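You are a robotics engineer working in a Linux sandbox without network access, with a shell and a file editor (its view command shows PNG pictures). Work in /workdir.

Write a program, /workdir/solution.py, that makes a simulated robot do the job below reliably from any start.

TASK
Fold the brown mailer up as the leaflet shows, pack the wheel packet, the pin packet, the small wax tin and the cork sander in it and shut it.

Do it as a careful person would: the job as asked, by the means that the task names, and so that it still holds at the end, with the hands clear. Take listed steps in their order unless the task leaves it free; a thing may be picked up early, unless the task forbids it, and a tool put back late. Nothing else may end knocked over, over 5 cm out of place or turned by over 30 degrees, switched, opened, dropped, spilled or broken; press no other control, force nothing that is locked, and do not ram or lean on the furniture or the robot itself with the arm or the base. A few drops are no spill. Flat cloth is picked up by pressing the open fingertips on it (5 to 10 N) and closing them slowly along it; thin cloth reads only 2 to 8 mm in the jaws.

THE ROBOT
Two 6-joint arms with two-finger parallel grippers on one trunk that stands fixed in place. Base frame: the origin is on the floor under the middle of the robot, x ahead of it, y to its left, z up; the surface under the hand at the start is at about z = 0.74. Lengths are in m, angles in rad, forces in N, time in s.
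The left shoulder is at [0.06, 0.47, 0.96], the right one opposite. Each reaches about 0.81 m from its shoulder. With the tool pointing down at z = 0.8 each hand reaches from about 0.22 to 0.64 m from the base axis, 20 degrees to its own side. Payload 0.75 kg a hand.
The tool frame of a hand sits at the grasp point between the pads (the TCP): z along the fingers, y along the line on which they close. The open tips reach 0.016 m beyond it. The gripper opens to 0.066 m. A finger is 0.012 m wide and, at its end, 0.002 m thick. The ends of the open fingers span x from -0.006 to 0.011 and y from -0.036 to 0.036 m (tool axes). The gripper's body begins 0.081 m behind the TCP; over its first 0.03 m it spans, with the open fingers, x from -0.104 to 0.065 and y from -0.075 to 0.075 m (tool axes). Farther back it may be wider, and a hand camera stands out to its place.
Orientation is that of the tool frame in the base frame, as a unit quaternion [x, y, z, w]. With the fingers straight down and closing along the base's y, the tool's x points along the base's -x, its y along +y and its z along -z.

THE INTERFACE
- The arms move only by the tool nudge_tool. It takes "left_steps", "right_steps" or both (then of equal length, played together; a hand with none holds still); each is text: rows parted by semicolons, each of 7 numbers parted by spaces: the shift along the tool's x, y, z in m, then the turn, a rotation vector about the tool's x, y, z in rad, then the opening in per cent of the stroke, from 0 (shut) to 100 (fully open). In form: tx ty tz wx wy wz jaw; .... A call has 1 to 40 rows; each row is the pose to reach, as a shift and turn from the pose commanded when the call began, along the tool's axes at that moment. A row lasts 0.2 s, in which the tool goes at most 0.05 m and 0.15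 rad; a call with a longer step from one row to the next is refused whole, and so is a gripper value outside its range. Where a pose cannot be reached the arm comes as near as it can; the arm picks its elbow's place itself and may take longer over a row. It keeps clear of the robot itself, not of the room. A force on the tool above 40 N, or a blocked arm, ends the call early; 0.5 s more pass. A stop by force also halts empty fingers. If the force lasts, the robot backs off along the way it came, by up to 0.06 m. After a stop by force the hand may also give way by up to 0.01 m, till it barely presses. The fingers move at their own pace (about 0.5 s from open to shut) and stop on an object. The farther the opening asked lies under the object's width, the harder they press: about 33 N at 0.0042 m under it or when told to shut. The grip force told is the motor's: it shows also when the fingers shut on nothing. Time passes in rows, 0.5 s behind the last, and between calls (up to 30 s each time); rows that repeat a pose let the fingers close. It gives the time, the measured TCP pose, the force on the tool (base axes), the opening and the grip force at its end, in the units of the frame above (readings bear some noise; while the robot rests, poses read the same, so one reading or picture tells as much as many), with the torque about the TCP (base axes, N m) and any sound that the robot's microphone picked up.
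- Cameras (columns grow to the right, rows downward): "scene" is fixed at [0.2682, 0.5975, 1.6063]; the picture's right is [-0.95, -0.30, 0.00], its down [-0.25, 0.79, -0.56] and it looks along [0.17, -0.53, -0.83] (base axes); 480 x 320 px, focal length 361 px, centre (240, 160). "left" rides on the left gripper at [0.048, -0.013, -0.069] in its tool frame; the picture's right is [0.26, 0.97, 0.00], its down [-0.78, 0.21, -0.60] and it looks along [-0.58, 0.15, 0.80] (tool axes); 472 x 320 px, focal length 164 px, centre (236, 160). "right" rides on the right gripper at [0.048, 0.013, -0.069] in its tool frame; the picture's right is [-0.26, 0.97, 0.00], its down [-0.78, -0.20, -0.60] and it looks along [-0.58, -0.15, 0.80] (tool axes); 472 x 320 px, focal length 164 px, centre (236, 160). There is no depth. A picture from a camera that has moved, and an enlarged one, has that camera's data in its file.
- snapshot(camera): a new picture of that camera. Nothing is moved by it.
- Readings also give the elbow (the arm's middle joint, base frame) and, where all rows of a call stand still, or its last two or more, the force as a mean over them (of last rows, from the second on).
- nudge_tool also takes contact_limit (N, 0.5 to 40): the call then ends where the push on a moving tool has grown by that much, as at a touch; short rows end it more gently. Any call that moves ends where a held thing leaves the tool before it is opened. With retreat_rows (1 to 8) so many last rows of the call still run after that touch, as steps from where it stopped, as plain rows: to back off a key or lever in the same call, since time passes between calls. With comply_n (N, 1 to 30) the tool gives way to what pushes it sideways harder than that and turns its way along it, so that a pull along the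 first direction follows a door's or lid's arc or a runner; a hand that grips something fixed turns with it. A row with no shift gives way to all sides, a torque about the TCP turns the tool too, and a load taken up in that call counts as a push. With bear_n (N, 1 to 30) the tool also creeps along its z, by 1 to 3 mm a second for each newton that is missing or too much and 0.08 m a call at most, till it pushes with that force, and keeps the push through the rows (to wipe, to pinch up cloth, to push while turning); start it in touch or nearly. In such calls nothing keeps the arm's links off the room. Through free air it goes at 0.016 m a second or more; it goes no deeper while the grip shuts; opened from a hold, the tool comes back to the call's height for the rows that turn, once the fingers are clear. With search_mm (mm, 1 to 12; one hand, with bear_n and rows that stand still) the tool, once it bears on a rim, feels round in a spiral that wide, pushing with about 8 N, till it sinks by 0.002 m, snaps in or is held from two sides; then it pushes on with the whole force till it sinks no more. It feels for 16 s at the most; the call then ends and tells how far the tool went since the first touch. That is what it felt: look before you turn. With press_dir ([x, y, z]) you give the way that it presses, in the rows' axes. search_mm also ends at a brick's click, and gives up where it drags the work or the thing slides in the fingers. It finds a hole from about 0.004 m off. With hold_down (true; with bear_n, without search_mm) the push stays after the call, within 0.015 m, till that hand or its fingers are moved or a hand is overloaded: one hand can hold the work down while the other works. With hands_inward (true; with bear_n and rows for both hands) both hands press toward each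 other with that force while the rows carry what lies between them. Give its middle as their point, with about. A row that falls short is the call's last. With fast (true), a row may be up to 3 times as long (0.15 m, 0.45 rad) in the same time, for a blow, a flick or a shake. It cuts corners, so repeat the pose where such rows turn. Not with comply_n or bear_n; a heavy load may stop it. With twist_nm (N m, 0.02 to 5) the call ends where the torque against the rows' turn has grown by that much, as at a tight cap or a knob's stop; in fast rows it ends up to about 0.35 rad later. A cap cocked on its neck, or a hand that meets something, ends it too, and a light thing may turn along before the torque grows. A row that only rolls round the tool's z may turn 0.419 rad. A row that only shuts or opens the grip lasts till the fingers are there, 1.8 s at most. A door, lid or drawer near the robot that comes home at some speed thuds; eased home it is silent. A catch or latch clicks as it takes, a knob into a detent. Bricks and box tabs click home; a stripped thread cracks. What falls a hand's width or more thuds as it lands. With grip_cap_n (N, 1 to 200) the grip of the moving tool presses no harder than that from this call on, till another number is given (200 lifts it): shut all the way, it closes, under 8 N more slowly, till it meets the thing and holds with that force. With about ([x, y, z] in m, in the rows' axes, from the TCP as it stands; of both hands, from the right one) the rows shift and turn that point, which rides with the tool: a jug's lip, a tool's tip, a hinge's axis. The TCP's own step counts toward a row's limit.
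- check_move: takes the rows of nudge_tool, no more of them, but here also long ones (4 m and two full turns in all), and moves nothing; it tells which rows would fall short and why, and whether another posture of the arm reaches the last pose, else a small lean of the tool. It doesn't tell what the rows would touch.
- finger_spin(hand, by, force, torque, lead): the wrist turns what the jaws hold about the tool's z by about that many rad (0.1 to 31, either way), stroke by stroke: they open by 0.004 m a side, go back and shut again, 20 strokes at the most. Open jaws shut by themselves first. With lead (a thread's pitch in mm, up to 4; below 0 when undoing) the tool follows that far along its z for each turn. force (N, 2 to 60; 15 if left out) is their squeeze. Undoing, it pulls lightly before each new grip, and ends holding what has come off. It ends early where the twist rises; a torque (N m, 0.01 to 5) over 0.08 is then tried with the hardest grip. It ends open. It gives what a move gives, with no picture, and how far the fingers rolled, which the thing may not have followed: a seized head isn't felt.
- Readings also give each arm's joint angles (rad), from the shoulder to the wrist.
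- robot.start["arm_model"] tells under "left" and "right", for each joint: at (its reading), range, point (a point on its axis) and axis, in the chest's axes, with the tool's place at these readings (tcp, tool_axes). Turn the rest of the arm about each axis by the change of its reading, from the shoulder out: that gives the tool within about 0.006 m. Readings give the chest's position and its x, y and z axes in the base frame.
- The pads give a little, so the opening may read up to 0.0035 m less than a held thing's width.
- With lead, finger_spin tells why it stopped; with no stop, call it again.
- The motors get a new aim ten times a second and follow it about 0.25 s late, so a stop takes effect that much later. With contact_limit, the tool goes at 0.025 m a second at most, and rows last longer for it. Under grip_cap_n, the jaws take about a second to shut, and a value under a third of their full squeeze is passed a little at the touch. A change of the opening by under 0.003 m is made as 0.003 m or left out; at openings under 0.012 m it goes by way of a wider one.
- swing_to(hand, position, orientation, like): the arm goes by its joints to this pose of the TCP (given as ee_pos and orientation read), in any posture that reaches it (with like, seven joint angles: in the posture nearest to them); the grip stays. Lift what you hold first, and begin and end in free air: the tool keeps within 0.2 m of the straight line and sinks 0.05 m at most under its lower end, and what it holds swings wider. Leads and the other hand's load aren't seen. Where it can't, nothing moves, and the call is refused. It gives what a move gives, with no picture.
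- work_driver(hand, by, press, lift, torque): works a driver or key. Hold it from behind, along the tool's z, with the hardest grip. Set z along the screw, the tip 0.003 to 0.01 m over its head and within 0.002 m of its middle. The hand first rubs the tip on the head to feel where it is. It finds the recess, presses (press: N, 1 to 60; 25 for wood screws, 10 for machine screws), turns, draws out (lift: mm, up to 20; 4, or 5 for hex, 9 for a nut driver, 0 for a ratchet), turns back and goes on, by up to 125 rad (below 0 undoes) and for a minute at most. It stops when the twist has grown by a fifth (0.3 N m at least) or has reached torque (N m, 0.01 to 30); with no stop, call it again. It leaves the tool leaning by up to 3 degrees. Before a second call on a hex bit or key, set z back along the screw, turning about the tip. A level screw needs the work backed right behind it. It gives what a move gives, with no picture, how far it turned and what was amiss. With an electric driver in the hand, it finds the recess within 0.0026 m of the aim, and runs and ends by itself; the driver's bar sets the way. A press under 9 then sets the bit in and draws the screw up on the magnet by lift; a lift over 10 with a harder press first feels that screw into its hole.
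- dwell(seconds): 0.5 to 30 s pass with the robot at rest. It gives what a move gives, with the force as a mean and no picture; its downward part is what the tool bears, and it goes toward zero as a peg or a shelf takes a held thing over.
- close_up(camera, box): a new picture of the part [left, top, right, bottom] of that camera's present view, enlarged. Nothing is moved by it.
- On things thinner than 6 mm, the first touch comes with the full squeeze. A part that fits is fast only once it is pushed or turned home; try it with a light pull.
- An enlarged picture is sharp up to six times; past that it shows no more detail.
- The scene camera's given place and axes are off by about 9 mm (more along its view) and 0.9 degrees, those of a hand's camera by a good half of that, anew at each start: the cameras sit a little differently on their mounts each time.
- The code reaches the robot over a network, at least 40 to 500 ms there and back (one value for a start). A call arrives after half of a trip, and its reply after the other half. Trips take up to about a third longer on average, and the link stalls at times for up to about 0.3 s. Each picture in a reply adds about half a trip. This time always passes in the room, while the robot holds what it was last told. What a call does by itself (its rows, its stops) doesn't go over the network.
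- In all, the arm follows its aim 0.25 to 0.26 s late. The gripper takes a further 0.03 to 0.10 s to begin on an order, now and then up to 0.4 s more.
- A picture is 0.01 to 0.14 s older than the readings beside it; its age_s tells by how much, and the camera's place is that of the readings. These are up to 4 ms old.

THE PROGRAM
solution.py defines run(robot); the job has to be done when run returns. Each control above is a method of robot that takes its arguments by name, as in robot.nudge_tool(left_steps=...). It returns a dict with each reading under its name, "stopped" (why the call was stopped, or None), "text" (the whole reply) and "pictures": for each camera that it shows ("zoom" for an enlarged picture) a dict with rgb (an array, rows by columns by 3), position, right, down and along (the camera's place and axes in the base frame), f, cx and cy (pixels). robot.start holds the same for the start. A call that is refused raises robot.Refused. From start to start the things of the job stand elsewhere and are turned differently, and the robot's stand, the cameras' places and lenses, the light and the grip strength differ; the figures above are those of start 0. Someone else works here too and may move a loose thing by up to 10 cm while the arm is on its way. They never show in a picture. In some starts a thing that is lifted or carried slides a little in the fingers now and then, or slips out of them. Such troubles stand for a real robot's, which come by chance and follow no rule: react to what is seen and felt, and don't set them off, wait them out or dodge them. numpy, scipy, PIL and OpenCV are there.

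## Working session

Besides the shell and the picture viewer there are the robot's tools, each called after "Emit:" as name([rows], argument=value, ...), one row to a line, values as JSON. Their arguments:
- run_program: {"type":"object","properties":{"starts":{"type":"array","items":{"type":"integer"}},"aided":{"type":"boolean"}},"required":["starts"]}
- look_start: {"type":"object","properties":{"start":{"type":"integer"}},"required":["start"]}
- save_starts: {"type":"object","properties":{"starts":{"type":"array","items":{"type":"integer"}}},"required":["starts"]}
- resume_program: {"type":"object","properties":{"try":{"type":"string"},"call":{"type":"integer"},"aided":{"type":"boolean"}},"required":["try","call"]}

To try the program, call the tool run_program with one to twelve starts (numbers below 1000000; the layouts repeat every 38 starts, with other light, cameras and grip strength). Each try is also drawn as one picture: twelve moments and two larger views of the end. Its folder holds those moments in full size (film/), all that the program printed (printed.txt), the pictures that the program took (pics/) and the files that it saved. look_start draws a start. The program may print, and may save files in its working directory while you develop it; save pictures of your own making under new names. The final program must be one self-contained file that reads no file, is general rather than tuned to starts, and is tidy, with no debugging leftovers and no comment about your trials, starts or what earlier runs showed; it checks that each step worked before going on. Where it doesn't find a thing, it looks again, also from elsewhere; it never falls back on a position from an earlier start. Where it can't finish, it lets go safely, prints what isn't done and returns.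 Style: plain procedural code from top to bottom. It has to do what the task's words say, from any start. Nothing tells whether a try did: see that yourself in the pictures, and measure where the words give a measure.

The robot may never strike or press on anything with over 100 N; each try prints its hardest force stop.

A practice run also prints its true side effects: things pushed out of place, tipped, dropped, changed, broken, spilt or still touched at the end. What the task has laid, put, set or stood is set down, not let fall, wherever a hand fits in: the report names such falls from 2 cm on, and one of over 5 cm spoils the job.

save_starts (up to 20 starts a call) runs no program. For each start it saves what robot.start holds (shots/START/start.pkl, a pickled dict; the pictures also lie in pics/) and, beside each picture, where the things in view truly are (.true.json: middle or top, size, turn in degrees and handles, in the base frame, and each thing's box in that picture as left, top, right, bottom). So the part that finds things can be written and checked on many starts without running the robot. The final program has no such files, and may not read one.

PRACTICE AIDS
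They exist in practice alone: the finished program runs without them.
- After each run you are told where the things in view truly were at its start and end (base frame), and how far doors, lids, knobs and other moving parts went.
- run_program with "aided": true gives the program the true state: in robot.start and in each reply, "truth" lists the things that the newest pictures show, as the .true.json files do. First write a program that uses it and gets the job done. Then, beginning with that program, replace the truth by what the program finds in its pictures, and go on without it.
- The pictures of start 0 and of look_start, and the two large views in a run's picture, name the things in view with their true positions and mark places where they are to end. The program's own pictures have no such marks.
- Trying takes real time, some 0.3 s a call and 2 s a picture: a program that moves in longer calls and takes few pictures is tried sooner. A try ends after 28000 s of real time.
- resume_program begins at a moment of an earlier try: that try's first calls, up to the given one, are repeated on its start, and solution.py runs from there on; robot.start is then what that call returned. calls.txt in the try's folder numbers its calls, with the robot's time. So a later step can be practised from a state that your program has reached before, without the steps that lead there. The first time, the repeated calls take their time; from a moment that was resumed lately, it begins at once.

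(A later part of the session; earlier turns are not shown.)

```bash
cd /workdir && cat src/work.py
```

```text
# ---------------------------------------------------------------- handling the card

def named(panel, su):
    """The panel on the side su: -1 is the mailer's left, 1 its right."""
    return panel + ('R' if su > 0 else 'L')


def on_panel(panel, at, angles, off=0):
    """The point off mm beyond a panel's outer face."""
    M, t = fold(angles)[panel]
    return W(*(M @ [*at, -off] + t))


def panel_pose(hold, angles, jaw=0):
    """The fingers on both faces of a panel; hold is its name, a place and a heading on it, and the hand's way round."""
    panel, at, heading, sign = hold
    M = fold(angles)[panel][0]
    return on_panel(panel, at, angles, -CARD / 2), frame(D(*(M @ unit([*heading, 0]))), sign * D(*M[:, 2])), jaw


def toward(azimuth, tilt, su):
    """Tool axes, camera on top, for fingers tilted toward an azimuth (0 inward from the side su, 90 toward the lid)."""
    way = D(-su * np.cos(np.radians(azimuth)), np.sin(np.radians(azimuth)), 0)
    return frame(leaning(way, tilt), np.cross(way, UP))


def approach(pose, out, rise=0.04):
    """Bring the left hand to a pose, the last stretch straight from out."""
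    P, R, jaw = pose
    travel('left', P + out + UP * rise, R, jaw)
    for share, step in ((1, 0.015), (0.45, 0.008), (0, 0.008)):
        go('left', P + out * share, step=step, learn=True)
    if np.linalg.norm(P - tip('left')) > 0.0015:
        go('left', P)


def pinch(thickness):
    if abs(grip('left', 0) - thickness) > 0.6 * thickness:
        raise Trouble('the fingers missed the card')


def lead(points):
    """Lead the card that the left hand grips."""
    if not follow('left', points, holding=True):
        raise Trouble('the card slipped from the fingers')


def let_go(jaw, back=0.05):
    grip('left', jaw)
    away('left', -aim('left')[1][:, 2] * back)


def carry(x, y, yaw, **options):
    """Move the left hand so that the mailer slides with it to this place and heading."""
    (P, R), start = aim('left'), W(0, 0, 0)
    shift, turn = [x, y, TABLE] - start, (yaw - BOX['yaw'] + 180) % 360 - 180
    points = [(start + shift * s + yawed(turn * s) @ (P - start), yawed(turn * s) @ R, S['left']['jaw'])
              for s in np.arange(1, 9) / 8]
    held = follow('left', points, 0.01, 0.05, holding=True, **options)
    turn = np.degrees(turn_of(aim('left')[1] @ R.T)[2])
    BOX['x'], BOX['y'], _ = aim('left')[0] + yawed(turn) @ (start - P)
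    BOX['yaw'] += turn
    if not held:
        raise Trouble('the mailer slipped from the fingers')


def stands_at(x, y, yaw, near=0.015, degrees=6):
    return np.hypot(BOX['x'] - x, BOX['y'] - y) < near and abs((BOX['yaw'] - yaw + 180) % 360 - 180) < degrees


def hold_down(su, at=(84, -14), jaw=50, loose=()):
    """Pin the side su with the right hand's open fingertips: on its finished wall, or where it lies flat."""
    if S['right']['pressing'] and S['hold'] == (su, at):
        return
    lift_off('right')
    S['hold'] = su, at
    if BOX[named('outer', su)] > 45:
        P, R = W(su * at[0], at[1], 60), toward(0, 45, su)
    else:
        P, jaw = W(su * 188, 0, CARD), 66
        out = P - shoulder('right')
        R = frame(leaning(out, np.interp(np.hypot(*out[:2]), [0.55, 0.64, 0.72], [5, 28, 47])), np.cross(UP, out))
    travel('left', W(-su * 130, -60, 170), aim('left')[1], S['left']['jaw'])
    travel('right', P + UP * 0.06 + D(su * 0.03, 0, 0), R, jaw)
    land('right', P)
    press('right', 20 if jaw == 66 else 16, hold_down=True)
    look(*loose, su=-su)


# ---------------------------------------------------------------- front and back walls

def slide_blank(x):
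    """Draw the flat blank, by its far ends in turn, aside to where the left arm has room round it, and then square."""
    last = None
    for tries in range(7):
        if stands_at(x, 0.33, -86, 0.03, 10 + 3 * tries):
            return
        spots = [W(u, v, CARD) for u, v in ((-186, 0), (-102, 168), (186, 0))]
        last = np.argmin([abs(np.hypot(*(P - shoulder('left'))[:2]) - 0.38) + (P[0] < 0.275) + 0.15 * (k == last)
                          for k, P in enumerate(spots)])
        P = spots[last]
        travel('left', P + UP * 0.05, handy('left', P, -UP, D(0, 1, 0)), 66)
        land('left', P)
        S['left']['pressing'] = True
        carry(x, 0.33, BOX['yaw'] if BOX['y'] < 0.27 else -86, bear_n=6 + tries)
        away('left', UP * 0.06)
        look()
    raise Trouble('the blank would not slide into place')


def pinch_roll(ear, sv, failures):
    """Raise a flat ear a little: one fingertip presses behind its crease, the other takes its edge, the hand rolls."""
    roll, squeeze, give = (34, 5 + failures % 3, 7) if BOX[ear] < 8 else (40, 3 + failures % 3, 10)
    inward, pivot = D(1, 0, 0), W(-81.8, sv * 80, CARD)
    R = handy('left', pivot, -UP, inward)

    def pose(angle, jaw=66):
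        M = rotv(D(0, np.radians(angle), 0))
        return pivot - M @ inward * STROKE / 2, M @ R, jaw

    def heights(angle, force):
        bear('left', [pose(angle)] * 3, force)
        return finger('left', -inward)[2], finger('left', inward)[2]

    P, tilted, _ = pose(-5)
    travel('left', P + UP * 0.06, tilted, 66)
    grip('left', 66, squeeze)
    land('left', P + UP * 0.003)
    pivot += aim('left')[0] - P
    table, angle = heights(-5, 12)[0], 0.5
    outer, inner = heights(angle, 12)
    step = inner - table
    if step > 0.0015:
        for _ in range(4):
            miss = outer - inner + step - 0.0007 + 0.0003 * (failures % 2)  # the outer fingertip is to skim the table
            if abs(miss) < 0.00025:
                break
            angle -= np.clip(0.8 * np.degrees(miss / STROKE), -1.5, 1.5)
            outer, inner = heights(angle, 14)
        gap = grip('left', 43.6, squeeze)
        if gap > 47:
            bear('left', [pose(angle + (roll - angle) * (k / 36) ** 1.6, gap - give) for k in range(1, 37)], 10)
            BOX[ear] += 12
            away('left', UP * 0.008)
            grip('left', 66)
            P, level, _ = pose(5)
            go('left', P + UP * 0.04, level, step=0.006)
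    away('left', UP * 0.03)


def take_ear(hold, angles, jaw, slope):
    """Grip the ear by its faces, coming in level (slope 0) to get under it, or along it (slope 1)."""
    P, R, _ = panel_pose(hold, angles)
    P[2] = max(P[2], TABLE + 0.009 + jaw / 2000 * abs(R[2, 1]))  # the lower finger must not skim the table
    approach((P, R, jaw), -unit(R[:, 2] * [1, 1, slope]) * 0.037, 0.05)
    pinch(CARD)


def bend(hold, wall, path):
    """Lead the gripped ear through pairs of angles, its wall's and its own."""
    for a, b in zip(path, path[1:]):
        steps = stages([a, b], int(np.abs(np.subtract(a, b)).max() / 4) + 1)
        lead([panel_pose(hold, {wall: w, hold[0]: e}) for w, e in steps])
        BOX[wall], BOX[hold[0]] = b


def crease_ear(wall, ear, sv, station):
    """Take the raised ear by its faces, set the blank straight by it, and crease it well."""
    hold, level = (ear, (-118, sv * 82), (1, 0), -1), BOX[wall]
    take_ear(hold, {wall: level, ear: 42}, 40, 0)
    carry(*station)
    bend(hold, wall, [(level, 42), (level, 118), (level, 62)])
    let_go(24)
    BOX[ear] = 57


def lift_wall(wall, ear, sv, station):
    """Lever the wall up by its ear, and far enough over that it stays upright."""
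    start = BOX[wall], BOX[ear]
    lever = 97 if BOX[wall] < 45 else 102  # a deep grip to raise it, a long lever to bend it
    hold = ear, (-104, sv * lever), (0.85, -sv * 0.53), sv
    take_ear(hold, BOX, 24, 1)
    path = [pair for pair in ((10, 46), (28, 31), (50, 14), (90, 0)) if pair[0] > start[0] + 5]
    bend(hold, wall, [start] + path[:-1])
    carry(*station)
    bend(hold, wall, [(BOX[wall], BOX[ear]), (90, 0), (125, -25), (145, -50)])
    P, R, _ = panel_pose(hold, {wall: 155, ear: -58})
    for k, force in enumerate((16, 22, 24)):  # dragged the way that the wall folds, the table's friction helps
        bear('left', [(P + D(0, -sv * 0.001 * (8 * k + i), 0), R, 0) for i in range(8)], force)
    settle('left')
    BOX['x'], BOX['y'], _ = W(0, -sv * 16, 0)
    bend(hold, wall, [(145, -50), (125, -25), (97, 0)])
    let_go(24, 0.07)
    BOX[wall] = 83


def raise_wall(wall, flat_station, half_station):
    """Stand the front or back wall up by its left ear, which is first pinched up and creased."""
    sv, ear = (1, 'earB') if wall == 'back' else (-1, 'earF')
    enough, failures = 87, 0
    for _ in range(20):
        if BOX[wall] > enough:
            return
        if BOX[ear + 'L'] + 0.8 * BOX[wall] > 47 or BOX[wall] > 45:
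            lift_wall(wall, ear + 'L', sv, half_station)
            enough -= 2.5
            look(wall, ear + 'L', ear + 'R')
            continue
        before = BOX[ear + 'L']
        if before > 21:
            crease_ear(wall, ear + 'L', sv, flat_station)
        else:
            pinch_roll(ear + 'L', sv, failures)
        look(ear + 'L')
        failures = 0 if BOX[ear + 'L'] > before + 5 else failures + 1
    raise Trouble('the %s wall would not stand' % wall)


# ---------------------------------------------------------------- ears and side walls

def back_ear_pose(su, angle):
    """The shut fingertips behind the back ear."""
    ear = named('earB', su)
    P = on_panel(ear, (su * 130, 72), {'back': BOX['back'], ear: angle}, 4.5)
    return P, toward(np.interp(angle, [70, 160], [0, 65]), np.interp(angle, [30, 90], [44, 38]), su), 0


def front_ear_pose(su, angle):
    """One fingertip outside the front wall, the other outside its ear."""
    ear = named('earF', su)
    angles, off = {'front': BOX['front'], ear: angle}, 9 * np.cos(np.radians(angle / 2))
    a = on_panel('front', (su * np.interp(angle, [60, 115], [75, 51]), -86), angles, 1.4 * off)
    b = on_panel(ear, (su * 131, -86), angles, off)
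    R = frame(leaning(D(0, 1, 0), np.interp(angle, [0, 120], [12, 0])), b - a)
    return (a + b) / 2, R, np.linalg.norm(a - b) * 1000


def fold_ears(su):
    """Bend both ears of a side far in, so that they spring back square."""
    back, front = named('earB', su), named('earF', su)
    for _ in range(4):
        if min(BOX[back], BOX[front]) > 72:
            return
        hold_down(-su, loose=(back, front))
        if BOX[back] <= 72:
            start = min(BOX[back], 0) - 15
            approach(back_ear_pose(su, start), D(su * 0.05, -0.05 * np.tan(np.radians(start)), 0.04))
            follow('left', [back_ear_pose(su, e) for e in [*np.arange(start, 166, 5), *range(150, 69, -10)]])
            away('left', -aim('left')[1][:, 2] * 0.07)
            BOX[back] = 85
        if BOX[front] <= 72:
            start = min(BOX[front], 0) - 5
            approach(front_ear_pose(su, start), D(0, -0.012, 0), 0.06)
            follow('left', [front_ear_pose(su, e) for e in [*np.arange(start, 167, 4), *range(150, 69, -10)]])
            away('left', UP * 0.07)
            BOX[front] = 86
        look(back, front, su=su)
    raise Trouble('the ears would not stay in')


def tipped_pose(su, wall, angle, drop=0):
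    """The grip on the front wall while the mailer is tipped over its crease on the side su."""
    P, R, _ = panel_pose(('front', (-su * 30, -100), (su * 0.64, 0.77), 1), {'front': wall})
    M, pivot = rotv(D(0, su * np.radians(angle), 0)), W(su * 93.3, 0, CARD / 2)
    return pivot + M @ (P - pivot) - UP * drop, M @ R, 0


def start_side(su, station):
    """Tip the mailer onto its side, so that the table creases the outer wall and a finger gets under it."""
    outer = named('outer', su)
    for _ in range(4):
        if BOX[outer] > 20 and stands_at(*station):
            return
        park('right')
        look(su=su)
        wall = BOX['front']
        P, R, _ = tipped_pose(su, wall, 0)
        approach((P, R, 40), -R[:, 2] * 0.04)
        pinch(CARD)
        if BOX[outer] <= 20:
            lead([tipped_pose(su, wall, e, 0.002 * min(1, e / 20)) for e in range(4, 81, 4)])
            BOX[outer] = 35
            lead([tipped_pose(su, wall, e) for e in range(76, -1, -4)])
        lead([tipped_pose(su, 91, 0)])
        carry(*station)
        let_go(26)
        look(outer, su=su)
    raise Trouble('the outer wall would not rise')


def set_upright(su):
    """Bring the back wall upright by its ear, so that the ear lies low enough for the side wall to roll over it."""
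    hold = named('earB', su), (su * 118, 97), (-su * 0.55, -0.83), -su
    P, R, _ = panel_pose(hold, BOX)
    approach((P, R, 30), -R[:, 2] * 0.04)
    pinch(CARD)
    bend(hold, 'back', [(BOX['back'], BOX[hold[0]]), (96, 88), (90, 88)])
    let_go(24)


WRAP = [  # outer wall, top strip, inner wall; the hand's lean toward the front; its place on the inner wall
    (11, 0, 0, 15, 25, 42), (50, 2, 2, 18, 28, 42), (75, 4, 4, 22, 32, 42), (90, 14, 12, 26, 36, 42),
    (90, 45, 12, 32, 40, 42), (90, 65, 12, 38, 42, 42), (90, 90, 15, 42, 42, 40), (90, 90, 45, 45, 42, 38)]


def astride(su, inner_tip, tilt, lean, gap, jaw):
    """The hand over the side wall with its inner fingertip at a place of the mailer's frame."""
    tilt, lean = np.radians([tilt, lean])
    y, z = np.array([-su * np.cos(tilt), 0, np.sin(tilt)]), np.array([-su * np.sin(tilt), np.tan(lean), -np.cos(tilt)])
    return W(*(inner_tip - y * gap / 2)), frame(D(*z), D(*y) * -su), jaw


def wrap_pose(su, outer, top, inner, lean, v, r):
    """One fingertip on the inner wall, the other finger behind the outer wall."""
    side = [named(panel, su) for panel in ('outer', 'top', 'inner')]
    curl = max(0, BOX[side[1]] + BOX[side[2]] - 12 - top - inner)  # left by an earlier roll
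    outer = max(outer, BOX[side[0]] - 15)
    tilt = np.interp(outer + top + inner + curl, [83, 116, 147, 167, 195, 225], [48, 46, 40, 32, 18, 2])
    M, t = fold(dict(zip(side, (outer, top, inner + curl))))[side[2]]
    b = M @ [su * (158 + r), v, 0] + t
    span = (96 + 58 * np.cos(np.radians(outer)) - su * b[0]) / np.cos(np.radians(tilt))
    gap = np.clip(span + np.interp(inner, [12, 55], [10, 0]), 12, 66)
    return astride(su, b, tilt, lean, gap, gap)


def squeeze_pose(su, tilt, lean, z, spare):
    """The fingers on both faces of the double wall, spare mm wider than it."""
    shut = 9 + max(0, (60 - z) * np.tan(np.radians(-tilt - 7.5)))
    return astride(su, np.array([su * 85.5, 42, z]), tilt, lean, shut - spare, shut + spare)


def roll_side(su):
    """Raise the outer wall and roll the inner wall over the ears."""
    approach(wrap_pose(su, *WRAP[0]), D(su * 0.035, 0, 0.007), 0.06)
    follow('left', [wrap_pose(su, *row) for row in stages(WRAP, 5)])
    BOX.update({named('outer', su): 90, named('top', su): 80, named('inner', su): 100})


def squeeze_side(su):
    """Squeeze the double wall shut, so tilted that the inner finger lifts the tabs over the base; then rock it down."""
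    clicks = S['clicks']
    follow('left', [squeeze_pose(su, -11, 45, 25, 15)], 0.004, 0.04)
    grip('left', S['left']['jaw'], 20)
    follow('left', [squeeze_pose(su, -11, 45, 25 + (15 - spare) / 4, spare) for spare in range(14, -5, -1)])
    grip('left', 0, 20)
    rock = [(*squeeze_pose(su, tilt, 50 + tilt / 2, 28, 0)[:2], 0) for tilt in range(-11, 4)]
    follow('left', rock)
    for k, push in enumerate((12, 18, 18, 22, 22, 24, 24)):  # rocking inward, the inner finger draws its wall down
        press('left', push, rock[::-1] if k % 2 == 0 else rock)
        if S['clicks'] > clicks:
            break
    grip('left', 24)
    away('left', UP * 0.07 - aim('left')[1][:, 2] * 0.03)


def press_tabs(su, v):
    """Press on top of the side wall with the shut fingertips."""
    P = W(su * 89, v, 62)
    travel('left', P + UP * 0.05, handy('left', P, leaning(D(0, 1, 0), 5 + max(0, v + 30)), D(0, 1, 0)), 0)
    land('left', P)
    for force in (12, 22):
        press('left', force)
    away('left', UP * 0.06)


def finish_side(su, station):
    """Roll the side wall over and press it until both tabs have clicked into the base."""
    outer, inner = named('outer', su), named('inner', su)
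    clicks = S.setdefault(named('clicks', su), S['clicks'])
    for tries in range(8):
        if S['clicks'] >= clicks + 2:
            break
        if tries:
            look(outer, inner, su=su)
        if BOX[outer] <= 75 and not stands_at(*station, 0.025, 9):
            start_side(su, station)
        hold_down(-su)
        if BOX[outer] <= 75:
            if BOX['back'] < 86:
                set_upright(su)
            roll_side(su)
            squeeze_side(su)
        elif tries % 3:
            press_tabs(su, 25 * (tries % 3) - 55)
        else:
            approach(squeeze_pose(su, 0, 45, 28, 40), UP * 0.05, 0.02)
            squeeze_side(su)
    else:
        raise Trouble('the tabs would not click home')
    LOCKED.update(['front', 'back'], [named(panel, su) for panel in ('outer', 'top', 'inner', 'earF', 'earB')])
    BOX.update(dict.fromkeys(LOCKED, 89.5))
    look(su=su)
    hold_down(-su)
    press_tabs(su, -30)
    look(su=su)


def move_mailer(su, *stations):
    """Slide the mailer through the stations by its finished wall on the side su."""
    for _ in range(4):
        if stands_at(*stations[-1]):
            return
        park('right')
        look(su=su)
        approach((W(su * 90, -18, 34), frame(leaning(D(0, 1, 0), 6), D(1, 0, 0)), 36), UP * 0.04)
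        pinch(9)
        for station in stations:
            if station is stations[-1] or not stands_at(*stations[-1], 1, 100):
                carry(*station)
        grip('left', 36)
        away('left', UP * 0.07)
        look(su=su)
    raise Trouble('the mailer would not slide into place')
```

```bash
cd /workdir && cat src/roam.py src/main.py
```

```text
# ---------------------------------------------------------------- moving about and looking

def face_points():
    """Points spread over every panel, with the panel's number."""
    rows = []
    for k, outline in enumerate(OUTLINES):
        low, high = outline.min(0), outline.max(0)
        grid = [(u, v) for u in np.arange(low[0] + 6, high[0], 10) for v in np.arange(low[1] + 6, high[1], 10)]
        rows += [(k, *at, CARD / 2) for at in grid if cv2.pointPolygonTest(np.float32(outline[:, :2]), at, False) > 0]
    rows = np.array(rows)
    return np.r_[rows[:, 0].astype(int), RIM_PANEL], np.r_[rows[:, 1:], RIM]


FACE_PANEL, FACE = face_points()


def balls(h, q, jaw):
    """The middles and radii of balls that enclose the hand and the forearm."""
    fingers = [(0, s * (jaw / 2 + y), -z, r) for s in (1, -1)
               for y, z, r in ((2, 4, 5), (5, 16, 10), (9, 33, 15), (13, 53, 20), (16, 75, 25))]
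    rail = [(0, y, -102, 21) for y in (-60, -30, 0, 30, 60)]
    body = [(50, -13 * SIDE[h], -99, 21), (-10, 0, -132, 32), (-52, 0, -134, 28), (-90, 0, -134, 30)]
    wrist = [(0, 0, -175, 40), (0, 0, -216, 42)]
    parts = np.array(fingers + rail + body + wrist) / 1000
    P, R = tip_pose(h, q)
    X = P + parts[:, :3] @ R.T
    elbow = shoulder(h) + UPPER * (rotv(UP * -SIDE[h] * q[0]) @ rotv([0, q[1] + BEND, 0]))[:, 2]
    return np.r_[X, np.linspace(X[-1], elbow, 6)[1:]], np.r_[parts[:, 3], [0.045] * 5]


def surroundings(h, but=None):
    """What an arm has to keep clear of: the mailer and the goods as points, and the other arm as balls."""
    M, t = (np.array(part)[FACE_PANEL] for part in zip(*placed()))
    points = [np.einsum('nij,nj->ni', M, FACE) + t] + [top_face(name) for name in THINGS if name != but]
    other = S[OTHER[h]]
    return cKDTree(np.vstack(points)), balls(OTHER[h], other['q'], other['jaw'])


def room(h, q, jaw, around):
    """The arm's least distance from the mailer and goods, the other arm, the table, the stand and the leaflet."""
    tree, (others, radii) = around
    X, r = balls(h, q, jaw)
    height = X[:, 2] - TABLE
    gaps = [tree.query(X)[0], (np.linalg.norm(X[:, None] - others, axis=2) - radii).min(1) - 0.02, height,
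            np.maximum(X[:, 0] - 0.18, X[:, 2] - 0.835), 0.61 - X[:, 0] + 0.3 * height]
    return (np.min(gaps, axis=0) - r).min()


def upright(R):
    axis = np.cross(R[:, 2], -UP)
    return rotv(axis / (np.linalg.norm(axis) + 1e-9) * np.arccos(np.clip(-R[2, 2], -1, 1))) @ R


def travel(h, P, R, jaw):
    """Take the hand through free air to a pose, by the first of some ways that keeps clear of everything."""
    start, goal = S[h]['want'], reading_for(h, P, R)
    if goal is None:
        raise Trouble('the %s arm cannot reach %s' % (h, np.round(P, 3)))
    around, wide = surroundings(h), max(jaw, S[h]['jaw'])
    need = [min(0.025, room(h, q, wide, around) - 0.002) for q in (start, goal)]

    def stops(P, R):
        yield None
        for rise, axes in ((0.04, R), (0.09, upright(R)), (0.17, upright(R))):
            for aside in (0, D(0, -0.07, 0), unit((P - W(0, 30, 0)) * [1, 1, 0]) * 0.07):
                if easy(h, P + UP * rise + aside, axes):
                    yield reading_for(h, P + UP * rise + aside, axes)

    ways = [[start] + [q for q in (a, b) if q is not None] + [goal] for a in stops(*aim(h)) for b in stops(P, R)]
    costs = [3, 3, 3, 1, 1, 0.5]  # of turning each joint
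    ways.sort(key=lambda way: np.linalg.norm(np.diff(way, axis=0) * costs, axis=1).sum() + 0.1 * len(way))
    best, ends = (-9, None), [aim(h)[0], P]
    for way in ways:
        rows, spare = [q for a, b in zip(way, way[1:]) for q in sweep(h, a, b) + [b]], 9
        for q in rows:
            asked = min(0.025, *[n + 0.25 * np.linalg.norm(tip_pose(h, q)[0] - end) for n, end in zip(need, ends)])
            spare = min(spare, room(h, q, wide, around) - asked)
            if spare < best[0]:
                break
        if spare > best[0]:
            best = spare, rows
        if spare > 0:
            break
    play(h, [(q, jaw) for q in best[1][:-1]], learn=True)


def lift_off(h):
    if S[h]['pressing']:
        settle(h)
        away(h, UP * 0.035)


def park(h):
    """Take the hand out of the other's way."""
    lift_off(h)
    P = np.array([0.33, 0.58, 0.98]) if h == 'left' else np.array([0.35, -0.35, 0.95])
    if np.linalg.norm(aim(h)[0] - P) > 0.02:
        travel(h, P, frame(-UP, np.cross(UP, P - shoulder(h))), S[h]['jaw'])


def snapshot(h):
    call('dwell', seconds=0.5)
    return as_view(h, call('snapshot', camera=h)['pictures'][h])


def gaze(h, target, way, tilt, distance, spins=range(-150, 151, 30)):
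    """A view of the target, looking as nearly as the arm can along the level way; a list of one, or none."""
    a, options = S[h], []
    for aside, steeper, farther in np.ndindex(5, 3, 2):
        d = leaning(yawed(20 * (aside - 2)) @ way, tilt - 10 * steeper)
        for spin in spins:
            R = frame(d, np.cross(UP, target - shoulder(h))) @ yawed(spin * SIDE[h]) @ frame(a['ray'], [0, 1, 0]).T
            P = target - d * (distance + 0.05 * farther) + R @ (TIP - a['lens'])
            if easy(h, P, R):
                q = reading_for(h, P, R)
                options.append((abs(aside - 2) + steeper + farther + 0.3 * np.abs(q - a['want']).max(), q))
    around = surroundings(h)
    for _, q in sorted(options, key=lambda option: option[0]):
        if room(h, q, 66, around) > 0.03:
            travel(h, *tip_pose(h, q), 66)
            return [snapshot(h)]
    return []


def fits(views, share):
    seen, wrong = agreement(views)
    return seen > 40 * len(views) and wrong < share * seen


ROUND = {  # azimuth from the arm's own direction, tilt, distance and spin of the views that calibrate each arm
    'left': [(-30, 40, 0.38, -150), (-30, 40, 0.38, 90), (0, 17, 0.42, 0), (-120, 40, 0.26, -150), (90, 40, 0.26, -30),
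             (-60, 40, 0.32, -60), (0, 40, 0.26, 60), (120, 20, 0.26, 90), (-90, 40, 0.26, 60), (60, 40, 0.26, -120)],
    'right': [(30, 40, 0.32, 30), (-30, 40, 0.26, -30), (0, 40, 0.38, -120), (-60, 40, 0.38, -150),
              (0, 40, 0.38, 150), (30, 20, 0.38, 150)]}


def survey(h, target, some):
    return [view for azimuth, tilt, distance, spin in some
            for view in gaze(h, target, yawed(azimuth * SIDE[h]) @ (target - shoulder(h)), tilt, distance, [spin])]


def table_edge(views):
    """How far ahead the table surely begins."""
    for x in np.arange(0.16, 0.32, 0.005):
        if bare(views, np.linspace([x, -0.3, TABLE], [x, 0.6, TABLE], 90)).mean() > 0.3:
            break
    return x + 0.008


def calibrate():
    """Find the flat blank, and from it the errors of the joints' readings and of the cameras' mounts."""
    place = [(BOX, 'x', 0.05), (BOX, 'y', 0.05), (BOX, 'yaw', 10)]
    errors = {h: [(S[h]['off'], k, s) for k, s in enumerate((0.02, 0.012, 0.012, 0.07, 0.03, 0.05))]
              + [(S[h]['mount'], k, 0.007) for k in range(6)] for h in SIDE}
    for x, y in ((0.37, 0.2), (0.37, 0.3), (0.35, 0.1), (0.37, 0.2)):
        park('right')
        views, guesses = survey('left', np.array([x, y, TABLE]), ROUND['left'][:3]), []
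        for yaw in range(-180, 180, 30):
            BOX.update(x=x, y=y, yaw=yaw)
            S['left']['off'][:] = S['left']['mount'][:] = 0
            climb(views, [(BOX, 'x', 0.06), (BOX, 'y', 0.06), (BOX, 'yaw', 12)], 3)
            refine(views, place + errors['left'][:6], (20, 12, 8, 5, 3))
            guesses.append((np.subtract(*agreement(views)), dict(BOX), S['left']['off'].copy()))
        score, box, S['left']['off'][:] = best_of(guesses)
        BOX.update(box)
        if score < 100:
            continue
        target = np.clip(W(0, 30, 0), [0.33, 0.14, 0], [0.40, 0.26, 1])
        views += survey('left', target, ROUND['left'][3:])
        refine(views, place + errors['left'], (16, 12, 8, 5, 3, 2))
        park('left')
        more = survey('right', target - [0, 0.1, 0], ROUND['right'])
        park('right')
        refine(more, errors['right'], (24, 24, 16, 12, 8, 5, 3, 2))
        refine(views + more, place + errors['left'] + errors['right'], (3, 2, 2, 2))
        if len(more) > 3 and sum(not fits([view], 0.3) for view in views + more) < 3:
            S['edge'] = table_edge(views + more)
            return
    raise Trouble('the flat mailer was not found')


def scan(views, name, expected):
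    """Give a crease the angle that suits the views best; tells by how many pixels that beats quite other angles."""
    angles, scores = np.array([a for a in expected + np.arange(-120, 121, 6) if -70 < a < 130]), []
    for angle in angles:
        BOX[name] = angle
        scores.append(overlap(views))
    best = np.argmax(scores - 0.4 * len(views) * np.abs(angles - expected))
    BOX[name] = angles[best]
    return scores[best] - np.max(scores, where=np.abs(angles - angles[best]) > 25, initial=-1e9)


def cast_about(views):
    """Try places all round, for the mailer may have been moved."""
    start, places = dict(BOX), []
    for i, j, k in np.ndindex(9, 9, 3):
        BOX.update(x=start['x'] + 0.028 * (i - 4), y=start['y'] + 0.028 * (j - 4), yaw=start['yaw'] + 18 * (k - 1))
        places.append((overlap(views), dict(BOX)))
    BOX.update(best_of(places)[1])


def fit_mailer(views, loose):
    """Fit the mailer's place and creases to the views; the loose creases may be far from what is expected."""
    expected = dict(BOX)
    place = [(BOX, 'x', 0.016), (BOX, 'y', 0.016), (BOX, 'yaw', 6)]
    free = [name for name in CREASES if name not in LOCKED]
    loose = [name for name in loose if name in free]
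    walls = [name for name in ('front', 'back') if name in free and BOX[name] > 20]
    climb(views, place, 3)
    for _ in range(2):
        margins = [scan(views, name, expected[name]) for name in loose]
        climb(views, place + [(BOX, name, 6) for name in walls], 3)
    refine(views, place + [(BOX, name, 10 if name in loose else 2) for name in free])
    return fits(views, 0.15) and (len(views) > 2 or min(margins, default=99) > 60)


def look(*loose, su=-1):
    """Find the mailer anew, mainly from its side su, with the angles of the loose creases."""
    expected, views = dict(BOX), []
    distance = 0.33 if BOX['back'] > 30 and BOX['lid'] < 60 else 0.27
    for way, farther in (((0, 1), 0), ((-su, 0), 0), ((su, 0), 0), ((-su, 1), 0.1), ((su, 1), 0.1), ((-su, -1), 0.1)):
        views = views[-2:] + gaze('left', W(su * 40, 0, 20), D(*way, 0), 35, distance + farther)
        for doubts, moved, needs in ((loose, False, 2), (CREASES, False, 3), (loose, True, 3)):
            if len(views) < needs:
                break
            if moved:
                cast_about(views)
            if fit_mailer(views, doubts):
                return
            BOX.update(expected)
    raise Trouble('the mailer was not found again')


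# ---------------------------------------------------------------- the job

def draw_back(h):
    if room(h, S[h]['q'], S[h]['jaw'], surroundings(h)) < 0.02:
        grip(h, min(66, S[h]['gap'] * 1000 + 12))
        away(h, UP * 0.02 - aim(h)[1][:, 2] * 0.05)


def free_hands():
    """Let go of the card and take both hands out of the way."""
    for h in SIDE:
        for move in (settle, draw_back, park):
            try:
                move(h)
            except Trouble as trouble:
                print('While drawing the %s hand back: %s' % (h, trouble))


def steps():
    """The job in its order. A station is a place and heading of the mailer at which both arms reach what they need."""
    first, second, packing, last = (0.41, 0.31, -124), (0.39, 0.24, 75), (0.39, 0.34, 75), (0.40, 0.23, -88)
    x = np.clip(BOX['x'] - 0.03, 0.31, 0.39)  # drawn no nearer to the leaflet than it lay
    return [('slide the blank into place', slide_blank, x),
            ('raise the back wall', raise_wall, 'back', (x, 0.32, -88), (0.40, 0.31, -100)),
            ('raise the front wall', raise_wall, 'front', (0.40, 0.31, -112), (0.40, 0.31, -112)),
            ('fold the left ears in', fold_ears, -1),
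            ('raise the left outer wall', start_side, -1, first),
            ('roll the left inner wall over', finish_side, -1, first),
            ('turn the mailer round', move_mailer, -1, (0.43, 0.30, 145), second),
            ('fold the right ears in', fold_ears, 1),
            ('raise the right outer wall', start_side, 1, second),
            ('roll the right inner wall over', finish_side, 1, second),
            ('make room beside the mailer', move_mailer, 1, packing),
            *[('pack the ' + name, pack, name) for name in SPOTS],
            ('bring the mailer back', move_mailer, 1, second),
            ('fold the right wing', fold_wing, 1),
            ('turn the mailer back', move_mailer, -1, (0.43, 0.28, -10), last),
            ('fold the left wing', fold_wing, -1),
            ('fold the flap', crease_flap),
            ('shut the lid', shut_lid)]


def attempt(step, *args):
    """Do a step; after trouble, draw back, look again and go on from what is found."""
    for again in range(5):
        try:
            if again:
                look(*CREASES)
            step(*args)
            return True
        except Trouble as trouble:
            print('Trouble:', trouble)
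            free_hands()
    return False


def run(robot):
    """Do the steps in turn; the first that can't be done ends the job."""
    begin(robot)
    try:
        calibrate()
    except Trouble as trouble:
        print('Nothing is done:', trouble)
        return
    job = steps()
    while job and attempt(*job[0][1:]):
        job.pop(0)
    free_hands()
    print('Not done: ' + '; '.join(step[0] for step in job) if job else 'The mailer is folded, packed and shut.')
```

```bash
cd /workdir && cat src/sight.py src/model.py; cat runs/087_start1015/printed.txt
```

```text
# ---------------------------------------------------------------- fitting the mailer to pictures

def as_view(h, picture):
    """A hand picture with what the fit needs: how far each pixel is card (+) or table (-), and the arm's readings."""
    rgb = picture['rgb'].astype(np.float32)
    soft = cv2.GaussianBlur(rgb, (0, 0), 0.9)
    if S[h]['gap'] > 0.06:  # the open fingers fill the lower corners, and they are grey
        fingers = np.vstack([soft[200:, :150].reshape(-1, 3), soft[200:, -150:].reshape(-1, 3)]) + 4
        fingers = fingers[fingers[:, 1] >= min(29, np.percentile(fingers[:, 1], 70))]
        S[h]['casts'].append(np.median(fingers / fingers[:, 1:2], axis=0))
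    cast = np.median(S[h]['casts'], axis=0).astype(np.float32)
    rgb, soft = rgb / cast, soft / cast
    blown = picture['rgb'][..., 0] > 249  # card in full light
    tone = np.where(blown, 0.2, np.log((soft[..., 0] + 10) / (soft[..., 1] + 10)))
    contrast = np.where(blown, 40, rgb[..., 0] - rgb[..., 1])
    card = np.sign(tone) * np.clip((np.abs(tone) - 0.05) / 0.07, 0, 1)
    _, labels, stats, _ = cv2.connectedComponentsWithStats(np.uint8(card < -0.5))
    table = np.zeros(card.shape, np.uint8)
    green = np.uint8((card < -0.5) & (stats[labels, cv2.CC_STAT_AREA] > 700))
    if green.any():
        cv2.fillConvexPoly(table, cv2.convexHull(cv2.findNonZero(green)), 1)
    table = cv2.dilate(table, np.ones((11, 11)))
    p, R = pose_of(h, S[h]['q'])
    axes = np.column_stack([picture[key] for key in ('right', 'down', 'along')])
    view = dict(h=h, q=S[h]['q'].copy(), f=picture['f'], middle=np.array([picture['cx'], picture['cy']]) - 0.5,
                at=R.T @ (picture['position'] - p), axes=R.T @ axes,
                rgb=cv2.GaussianBlur(rgb, (0, 0), 0.6), contrast=cv2.GaussianBlur(contrast, (0, 0), 0.7))
    at, axes = camera(view)
    rows, columns = np.indices(card.shape)
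    rays = np.dstack([columns - view['middle'][0], rows - view['middle'][1], 0 * rows + view['f']]) / view['f']
    ahead = at[0] + rays @ axes[0] * (TABLE - at[2]) / np.minimum(rays @ axes[2], -0.01)
    card *= table * ((ahead > S['edge']) | (card < 0))  # the floor is as brown as the card
    return dict(view, table=table, card=card, rays=rays, shade=np.log(view['rgb'].mean(2) + 10))


def camera(view):
    """The true place and axes of the camera that took the view."""
    a = S[view['h']]
    p, R = pose_of(view['h'], view['q'] + a['off'])
    return p + R @ (view['at'] + a['mount'][:3]), R @ rotv(a['mount'][3:]) @ view['axes']


def pixels(view, X):
    return view['middle'] + view['f'] * X[..., :2] / np.maximum(X[..., 2:], 0.01)


def project(view, X):
    """The pixels at which the view shows the points X of the base frame."""
    at, axes = camera(view)
    return pixels(view, (X - at) @ axes)


def sample(image, at, order=1):
    return map_coordinates(image, [at[..., 1], at[..., 0]], order=order)


def bare(views, X):
    """Which of the points X show the bare table in some view."""
    return np.any([sample(view['card'], project(view, X)) < -0.5 for view in views], axis=0)


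def placed():
    """Each panel's axes (for mm) and origin in the base frame."""
    c, B = box_frame()
    return [(B @ M / 1000, c + B @ t / 1000) for M, t in fold(BOX).values()]


OUTLINES = [np.array([(u, v, CARD / 2) for u, v in panel[3]]) for panel in PANELS.values()]


def render(view, panels, shrink=1):
    """Which panel (from 1 on) each pixel shows if the mailer is as believed, and the panels' mean shades."""
    at, axes = camera(view)
    card, shade, rays = (view[key][::shrink, ::shrink] for key in ('card', 'shade', 'rays'))
    shown, nearness = np.zeros(card.shape, np.uint8), np.zeros(card.shape)
    for k, (outline, (M, t)) in enumerate(zip(OUTLINES, panels)):
        X, normal = (outline @ M.T + t - at) @ axes, M[:, 2] @ axes
        if X[:, 2].min() < 0.02:
            X = np.linspace(X, np.roll(X, -1, 0), 20, axis=1).reshape(-1, 3)
            X = X[X[:, 2] > 0.02]
        if len(X) > 2:
            inside = np.nonzero(cv2.fillPoly(0 * shown, [np.int32(pixels(view, X) / shrink * 16)], 1, shift=4))
            near = np.clip(rays[inside] @ normal / (X[0] @ normal + 1e-12), 1 / X[:, 2].max(), 1 / X[:, 2].min())
            shown[inside] = np.where(near > nearness[inside], k + 1, shown[inside])
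            nearness[inside] = np.maximum(near, nearness[inside])
    which, size = shown[card > 0.5], len(OUTLINES) + 1
    return shown, np.bincount(which, shade[card > 0.5], size) / np.maximum(np.bincount(which, minlength=size), 1)


def overlap(views):
    """Card less table under the believed mailer, in pixels; card counts little where it isn't of its panel's shade."""
    panels, total = placed(), 0
    for view in views:
        shown, means = render(view, panels, 2)
        card, shade = (view[key][::2, ::2][shown > 0] for key in ('card', 'shade'))
        odd = np.clip((np.abs(shade - means[shown[shown > 0]]) - 0.05) / 0.2, 0, 1)
        total += 4 * float(np.minimum(card, card * (1 - 0.8 * odd)).sum())
    return total


def climb(views, free, rounds=4):
    """Change the free values, each (store, key, step), by ever smaller steps while the overlap grows."""
    best = overlap(views)
    for scale in 0.5 ** np.arange(rounds):
        for _ in range(12):
            before = best
            for store, key, step in free:
                for way in (1, -1):
                    store[key] += way * step * scale
                    score = overlap(views)
                    if score > best + 8:
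                        best = score
                        break
                    store[key] -= way * step * scale
            if best == before:
                break
    return best


def rim_points():
    """Points along every panel's rim, with the panel's number and the rim's direction."""
    rows = []
    for k, outline in enumerate(OUTLINES):
        for a, b in zip(outline, np.roll(outline, -1, 0)):
            n = int(np.linalg.norm(b - a) / 4)
            points = [a + (b - a) * (i + 0.5) / n for i in range(n)]
            rows += [(k, *p, *unit(b - a)) for p in points if abs(p[0]) < 213 or abs(p[1]) < 16]
    rows = np.array(rows)
    return rows[:, 0].astype(int), rows[:, 1:4], rows[:, 4:]


RIM_PANEL, RIM, RIM_WAY = rim_points()
PARENT = np.array([0, 0] + [list(PANELS).index(PANELS[name][0]) + 1 for name in CREASES])  # numbered as in render


def rim_pixels(view, panels, which, points):
    M, t = (np.array(part)[which] for part in zip(*panels))
    return project(view, np.einsum('nij,nj->ni', M, points) + t)


def match_edges(view, reach):
    """Pair the rim points that should show with the steps within reach: from card to table, or from light to dark."""
    panels = placed()
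    shown, means = render(view, panels)
    at = rim_pixels(view, panels, RIM_PANEL, RIM)
    along = rim_pixels(view, panels, RIM_PANEL, RIM + RIM_WAY) - at
    length = np.linalg.norm(along, axis=1) + 1e-9
    normal = along[:, ::-1] * [1, -1] / length[:, None]
    a, a2, b, b2 = (sample(shown, at + normal * s, 0) for s in (2, 4, -2, -4))
    free_a, free_b = a + a2 == 0, b + b2 == 0
    facing = np.array([UP] + [M[:, 2] * 1000 for M, _ in panels])
    inner = (a == a2) & (b == b2) & ~free_a & ~free_b & ((a == RIM_PANEL + 1) | (b == RIM_PANEL + 1))
    inner &= (np.abs(means[a] - means[b]) > 0.15) & ((facing[a] * facing[b]).sum(1) < 0.9)
    normal[np.where(inner, means[a] > means[b], free_b)] *= -1
    keep = (inner | (free_a != free_b)) & (np.abs(at - view['middle']) < view['middle'] - 3).all(1) & (length < 8)
    sharp = (PARENT[a] != b) & (PARENT[b] != a)  # across a crease the shade may change by degrees
    which, points = RIM_PANEL[keep], RIM[keep]
    at, normal, inner, sharp, length = (x[keep] for x in (at, normal, inner, sharp, length))
    outward = ((rim_pixels(view, panels, which, points + UP) - at) * normal).sum(1)
    points = points + (np.sign(outward) * ~inner)[:, None] * UP * CARD / 2
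    at = rim_pixels(view, panels, which, points)
    s = np.arange(-reach - 2.5, reach + 2.6, 0.5)
    ray = at[:, None] + normal[:, None] * s[:, None]
    signal = np.where(inner[:, None], 80 * sample(view['shade'], ray), sample(view['contrast'], ray))
    card = sample(view['card'], ray)
    drop = signal[:, 4:-6] - signal[:, 6:-4]
    step = drop * ((card[:, :-10] > 0.3) & (card[:, 10:] * np.where(inner, 1, -1)[:, None] > 0.3))
    peak = (step * (1 - 0.3 * np.abs(s[5:-5]) / reach)).argmax(1)
    top = step[np.arange(len(peak)), peak]
    near = np.clip(drop - 0.6 * top[:, None], 0, None) * (np.abs(np.arange(drop.shape[1]) - peak[:, None]) < 5)
    shift = near @ s[5:-5] / (near.sum(1) + 1e-9)
    found = top > 3
    seen, inside, outside = found & (np.abs(shift) < 2), card[:, len(s) // 2 - 7], card[:, len(s) // 2 + 7]
    wrong = (inside < -0.5) | (outside > 0.5) & ~seen & (~inner | sharp & (inside > 0.5))
    goal, weight = at + normal * shift[:, None], np.minimum(1, 2 * length) * np.where(inner, 0.5, 1)
    return dict(which=which[found], points=points[found], normal=normal[found], goal=goal[found], weight=weight[found],
                seen=which[seen], wrong=which[wrong])


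def misses(views, edges):
    """By how many pixels each paired rim point misses its edge."""
    panels = placed()
    return np.concatenate([((rim_pixels(view, panels, e['which'], e['points']) - e['goal']) * e['normal']).sum(1)
                           for view, e in zip(views, edges)])


def refine(views, free, reaches=(8, 5, 3, 2)):
    """Fit the free values, each (store, key, spread), to the edges in the views."""
    moved = np.zeros(len(free))
    for reach in reaches:
        edges = [match_edges(view, reach) for view in views]
        miss, J = misses(views, edges), []
        for store, key, s in free:
            store[key] += s * 1e-3
            J.append((misses(views, edges) - miss) * 1e3)
            store[key] -= s * 1e-3
        J, change = np.array(J).T, np.zeros(len(free))
        for _ in range(6):
            scale = max(0.6, reach / 4)
            weight = np.concatenate([e['weight'] for e in edges]) / (scale ** 2 + (miss + J @ change) ** 2) / 4
            H = J.T @ (J * weight[:, None]) + np.eye(len(free))
            change = -np.linalg.solve(H, J.T @ (weight * miss) + moved)
        moved += change
        for (store, key, s), d in zip(free, change):
            store[key] += d * s


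def agreement(views):
    """How many rim points lie on an edge that is seen, and how many where the picture says otherwise."""
    edges = [match_edges(view, 2) for view in views]
    return sum(len(e['seen']) for e in edges), sum(len(e['wrong']) for e in edges)


# ---------------------------------------------------------------- the mailer

CARD = 3.0  # its thickness in mm
TABLE = 0.74


def mirrored(half):
    return half + [(-u, v) for u, v in half[::-1]]


# The blank, in mm: u to the right, v toward the lid.
# Each panel has a parent, a point on its crease, the crease's direction and an outline.
PANELS = {
    'base': (None, None, None, mirrored([(93.3, -56.5), (93.3, 56.5)])),
    'front': ('base', (0, -56.5), (-1, 0),
              mirrored([(4.2, -104.6), (8.8, -108.6), (11, -114.8), (89.9, -114.8), (89.9, -56.5)])),
    'back': ('base', (0, 56.5), (1, 0), mirrored([(89.9, 56.5), (89.9, 114.4)])),
    'lid': ('back', (0, 114.4), (1, 0), mirrored([(82.2, 114.4), (82.2, 224.6)])),
    'flap': ('lid', (0, 224.3), (1, 0),
             mirrored([(77.3, 224.6), (77.2, 254.2), (75.5, 262.9), (70.7, 270.4), (62.7, 275.2), (55, 276.7)])),
}
OUTER = [(93.3, -56.9), (99, -57.8), (151.3, -57.8), (151.3, 57.8), (99, 57.8), (93.3, 56.9)]
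WING = [(82.2, 117.5), (91.2, 119), (98.8, 123), (106.5, 129.3), (114.6, 138.8), (123.3, 150.9), (130.4, 163.7),
        (130.4, 200.8), (82.2, 217.6)]
EAR = [(89.9, 59.6), (137.8, 59.7), (141.8, 63.7), (141.8, 96.7), (117.6, 110.6), (89.9, 112.5)]
for tag, sign in (('R', 1), ('L', -1)):
    for name, parent, crease, outline in (
            ('outer', 'base', 93.3, OUTER),
            ('top', 'outer' + tag, 151.3, [(151.3, -53.7), (158, -53.5), (158, 53.5), (151.3, 53.7)]),
            ('inner', 'top' + tag, 158, [(158, -53.5), (213.5, -50.6), (213.5, 50.6), (158, 53.5)]),
            ('earF', 'front', 89.9, [(u, -v) for u, v in EAR[::-1]]),
            ('earB', 'back', 89.9, EAR),
            ('wing', 'lid', 81.9, WING)):
        PANELS[name + tag] = (parent, (sign * crease, 0), (0, -sign), [(sign * u, v) for u, v in outline[::sign]])
CREASES = list(PANELS)[1:]
BOX = dict.fromkeys(['x', 'y', 'yaw'] + CREASES, 0.0)  # its place, heading and crease angles (degrees)
LOCKED = set()  # the creases that tabs hold square


def fold(angles):
    """Each panel's rotation and offset in the mailer's frame, for crease angles in degrees."""
    out = {}
    for name, (parent, at, axis, _) in PANELS.items():
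        if parent is None:
            out[name] = np.eye(3), np.zeros(3)
            continue
        R0, t0 = out[parent]
        c, s = np.cos(np.radians(angles.get(name, 0))), np.sin(np.radians(angles.get(name, 0)))
        x, y = axis
        R = np.array([[c + x * x * (1 - c), 0, y * s], [0, c + y * y * (1 - c), -x * s], [-y * s, x * s, c]])
        p = np.array([at[0], at[1], CARD / 2])
        out[name] = R0 @ R, t0 + R0 @ (p - R @ p)
    return out


def box_frame():
    return np.array([BOX['x'], BOX['y'], TABLE]), yawed(BOX['yaw'])


def W(u, v, z):
    """A point of the mailer's frame, given in mm, in the base frame."""
    c, B = box_frame()
    return c + B @ np.array([u, v, z]) / 1000


def D(u, v, z):
    """A direction of the mailer's frame in the base frame."""
    return box_frame()[1] @ np.array([u, v, z], float)


Trouble: the mailer was not found again
Trouble: the fingers missed the card
Trouble: the fingers missed the card
Trouble: the left arm cannot reach [0.601 0.456 0.868]
Trouble: the left arm cannot reach [0.618 0.444 0.868]
Not done: raise the right outer wall; roll the right inner wall over; make room beside the mailer; pack the small wax tin; pack the pin packet; pack the wheel packet; pack the cork sander; bring the mailer back; fold the right wing; turn the mailer back; fold the left wing; fold the flap; shut the lid
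```

```bash
cd /workdir && sed -n 440,600p runs/087_start1015/calls.txt | cut -c1-90 | awk '{printf "%s | ", $0; if (NR%2==0) print ""}'; ls runs/087_start1015/pics/*.png | xargs -n1 basename | tr '\n' ' '
```

```text
440 829.3 s snapshot | 441 830.8 s swing_to | 
442 832.2 s nudge_tool | 443 836.0 s nudge_tool | 
444 839.5 s nudge_tool | 445 840.5 s dwell | 
446 840.6 s snapshot | 447 844.2 s nudge_tool | 
448 845.3 s dwell | 449 845.4 s snapshot | 
450 849.0 s nudge_tool | 451 850.2 s nudge_tool | 
452 851.4 s nudge_tool | 453 852.6 s nudge_tool | 
454 853.6 s nudge_tool | 455 854.4 s nudge_tool | 
456 861.4 s nudge_tool | 457 868.4 s nudge_tool | 
458 869.4 s nudge_tool | 459 871.0 s nudge_tool | 
460 874.8 s nudge_tool | 461 875.9 s dwell | 
462 876.0 s snapshot | 463 878.9 s nudge_tool | 
464 880.0 s dwell | 465 880.1 s snapshot | 
466 883.2 s nudge_tool | 467 888.8 s nudge_tool | 
468 890.2 s nudge_tool | 469 891.1 s nudge_tool | 
470 892.0 s nudge_tool | 471 892.8 s nudge_tool | 
472 893.9 s nudge_tool | 473 895.9 s nudge_tool | 
474 898.6 s nudge_tool | 475 899.7 s dwell | 
476 899.8 s snapshot | 477 902.8 s nudge_tool | 
478 903.9 s dwell | 479 904.0 s snapshot | 
480 907.2 s nudge_tool | 481 908.4 s nudge_tool | 
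482 910.2 s nudge_tool | 483 911.8 s nudge_tool | 
484 912.6 s nudge_tool | 485 921.2 s nudge_tool | 
486 925.7 s nudge_tool | 487 927.3 s nudge_tool | 
488 934.1 s nudge_tool | 489 935.5 s nudge_tool | 
490 936.3 s nudge_tool | 491 937.1 s nudge_tool | 
492 945.8 s nudge_tool | 493 950.6 s nudge_tool | 
494 952.2 s nudge_tool | 495 955.2 s nudge_tool | 
496 956.3 s dwell | 497 956.4 s snapshot | 
498 959.2 s nudge_tool | 499 960.3 s dwell | 
500 960.3 s snapshot | 501 965.3 s nudge_tool | 
502 966.4 s dwell | 503 966.5 s snapshot | 
504 969.8 s swing_to | 505 971.1 s nudge_tool | 
506 977.0 s nudge_tool | 507 979.6 s nudge_tool | 
508 980.7 s dwell | 509 980.8 s snapshot | 
510 983.8 s nudge_tool | 511 984.9 s dwell | 
512 985.0 s snapshot | 513 989.2 s nudge_tool | 
514 990.4 s nudge_tool | 515 991.6 s nudge_tool | 
516 992.8 s nudge_tool | 517 993.8 s nudge_tool | 
518 994.6 s nudge_tool | 519 999.2 s nudge_tool | 
520 1003.8 s nudge_tool | 521 1004.6 s nudge_tool | 
522 1006.8 s nudge_tool | 523 1007.8 s nudge_tool | 
524 1009.2 s nudge_tool | 525 1012.5 s nudge_tool | 
526 1013.5 s dwell | 527 1013.6 s snapshot | 
528 1016.4 s nudge_tool | 529 1017.4 s dwell | 
530 1017.5 s snapshot | 531 1021.9 s nudge_tool | 
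532 1023.0 s dwell | 533 1023.1 s snapshot | 
534 1025.8 s nudge_tool | 535 1026.9 s dwell | 
536 1027.0 s snapshot | 537 1031.9 s nudge_tool | 
538 1033.1 s nudge_tool | 539 1034.3 s nudge_tool | 
540 1035.5 s nudge_tool | 541 1036.5 s nudge_tool | 
542 1037.3 s nudge_tool | 543 1041.9 s nudge_tool | 
544 1046.6 s nudge_tool | 545 1047.5 s nudge_tool | 
546 1049.8 s nudge_tool | 547 1050.8 s nudge_tool | 
548 1052.1 s nudge_tool | 549 1055.4 s nudge_tool | 
550 1056.5 s dwell | 551 1056.5 s snapshot | 
552 1059.4 s nudge_tool | 553 1060.4 s dwell | 
554 1060.5 s snapshot | 555 1064.9 s nudge_tool | 
556 1066.0 s dwell | 557 1066.1 s snapshot | 
558 1068.4 s nudge_tool | 559 1069.5 s dwell | 
560 1069.6 s snapshot | 561 1076.3 s nudge_tool | 
562 1077.5 s nudge_tool | 563 1078.7 s nudge_tool | 
564 1079.9 s nudge_tool | 565 1080.9 s nudge_tool | 
566 1081.7 s nudge_tool | 567 1086.3 s nudge_tool | 
568 1090.9 s nudge_tool | 569 1091.7 s nudge_tool | 
570 1093.9 s nudge_tool | 571 1094.9 s nudge_tool | 
572 1096.3 s nudge_tool | 573 1099.5 s nudge_tool | 
574 1100.6 s dwell | 575 1100.7 s snapshot | 
576 1103.5 s nudge_tool | 577 1104.6 s dwell | 
578 1104.7 s snapshot | 579 1112.8 s nudge_tool | 
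580 1113.9 s dwell | 581 1114.0 s snapshot | 
582 1132.0 s nudge_tool | 583 1133.1 s dwell | 
584 1133.2 s snapshot | 585 1147.6 s nudge_tool | 
586 1148.8 s dwell | 587 1148.9 s snapshot | 
588 1166.1 s nudge_tool | 589 1167.2 s dwell | 
590 1167.3 s snapshot | 591 1181.2 s swing_to | 
592 1186.2 s nudge_tool | 593 1187.0 s swing_to | 
594 1191.9 s nudge_tool | 595 1192.9 s dwell | 
596 1193.0 s snapshot | 597 1195.9 s nudge_tool | 
598 1197.0 s dwell | 599 1197.1 s snapshot | 
600 1206.3 s nudge_tool | 000_left.png 000_right.png 000_scene.png 009_left.png 014_left.png 018_left.png 023_left.png 027_left.png 031_left.png 035_left.png 039_left.png 042_left.png 047_left.png 054_right.png 058_right.png 061_right.png 065_right.png 071_right.png 074_right.png 094_left.png 098_left.png 115_left.png 118_left.png 147_left.png 151_left.png 179_left.png 183_left.png 198_left.png 201_left.png 229_left.png 232_left.png 236_left.png 263_left.png 266_left.png 293_left.png 296_left.png 311_left.png 314_left.png 341_left.png 344_left.png 359_left.png 362_left.png 380_left.png 384_left.png 390_left.png 393_left.png 409_left.png 412_left.png 426_left.png 430_left.png 464_left.png 467_left.png 485_left.png 488_left.png 494_left.png 497_left.png 511_left.png 514_left.png 526_left.png 529_left.png 548_left.png 551_left.png 554_left.png 560_left.png 563_left.png 579_left.png 582_left.png 585_left.png 588_left.png 603_left.png 607_left.png 610_left.png 613_left.png 628_left.png 631_left.png 634_left.png 638_left.png 641_left.png 644_left.png 651_left.png 654_left.png 657_left.png 660_left.png 664_left.png 667_left.png 670_left.png 673_left.png 689_left.png 693_left.png 696_left.png 699_left.png 702_left.png 716_left.png 719_left.png 722_left.png 726_left.png 729_left.png 745_left.png 748_left.png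 751_left.png 754_left.png 770_left.png 773_left.png 776_left.png 779_left.png 782_left.png 
```

```bash
cd /workdir && cat > /tmp/m.py <<'E'
import sys, cv2, numpy as np
d=sys.argv[1]; names=sys.argv[2:]
ims=[]
for n in names:
    im=cv2.imread(f'{d}/pics/{n}_left.png')
    cv2.putText(im,n,(5,20),0,0.7,(255,255,255),2)
    ims.append(im)
while len(ims)%3: ims.append(0*ims[0])
cv2.imwrite('/tmp/v.png',np.vstack([np.hstack(ims[i:i+3]) for i in range(0,len(ims),3)]))
E
python3 /tmp/m.py runs/087_start1015 526 529 548 551 554 560 563 579 582
```

```text
(no output)
```

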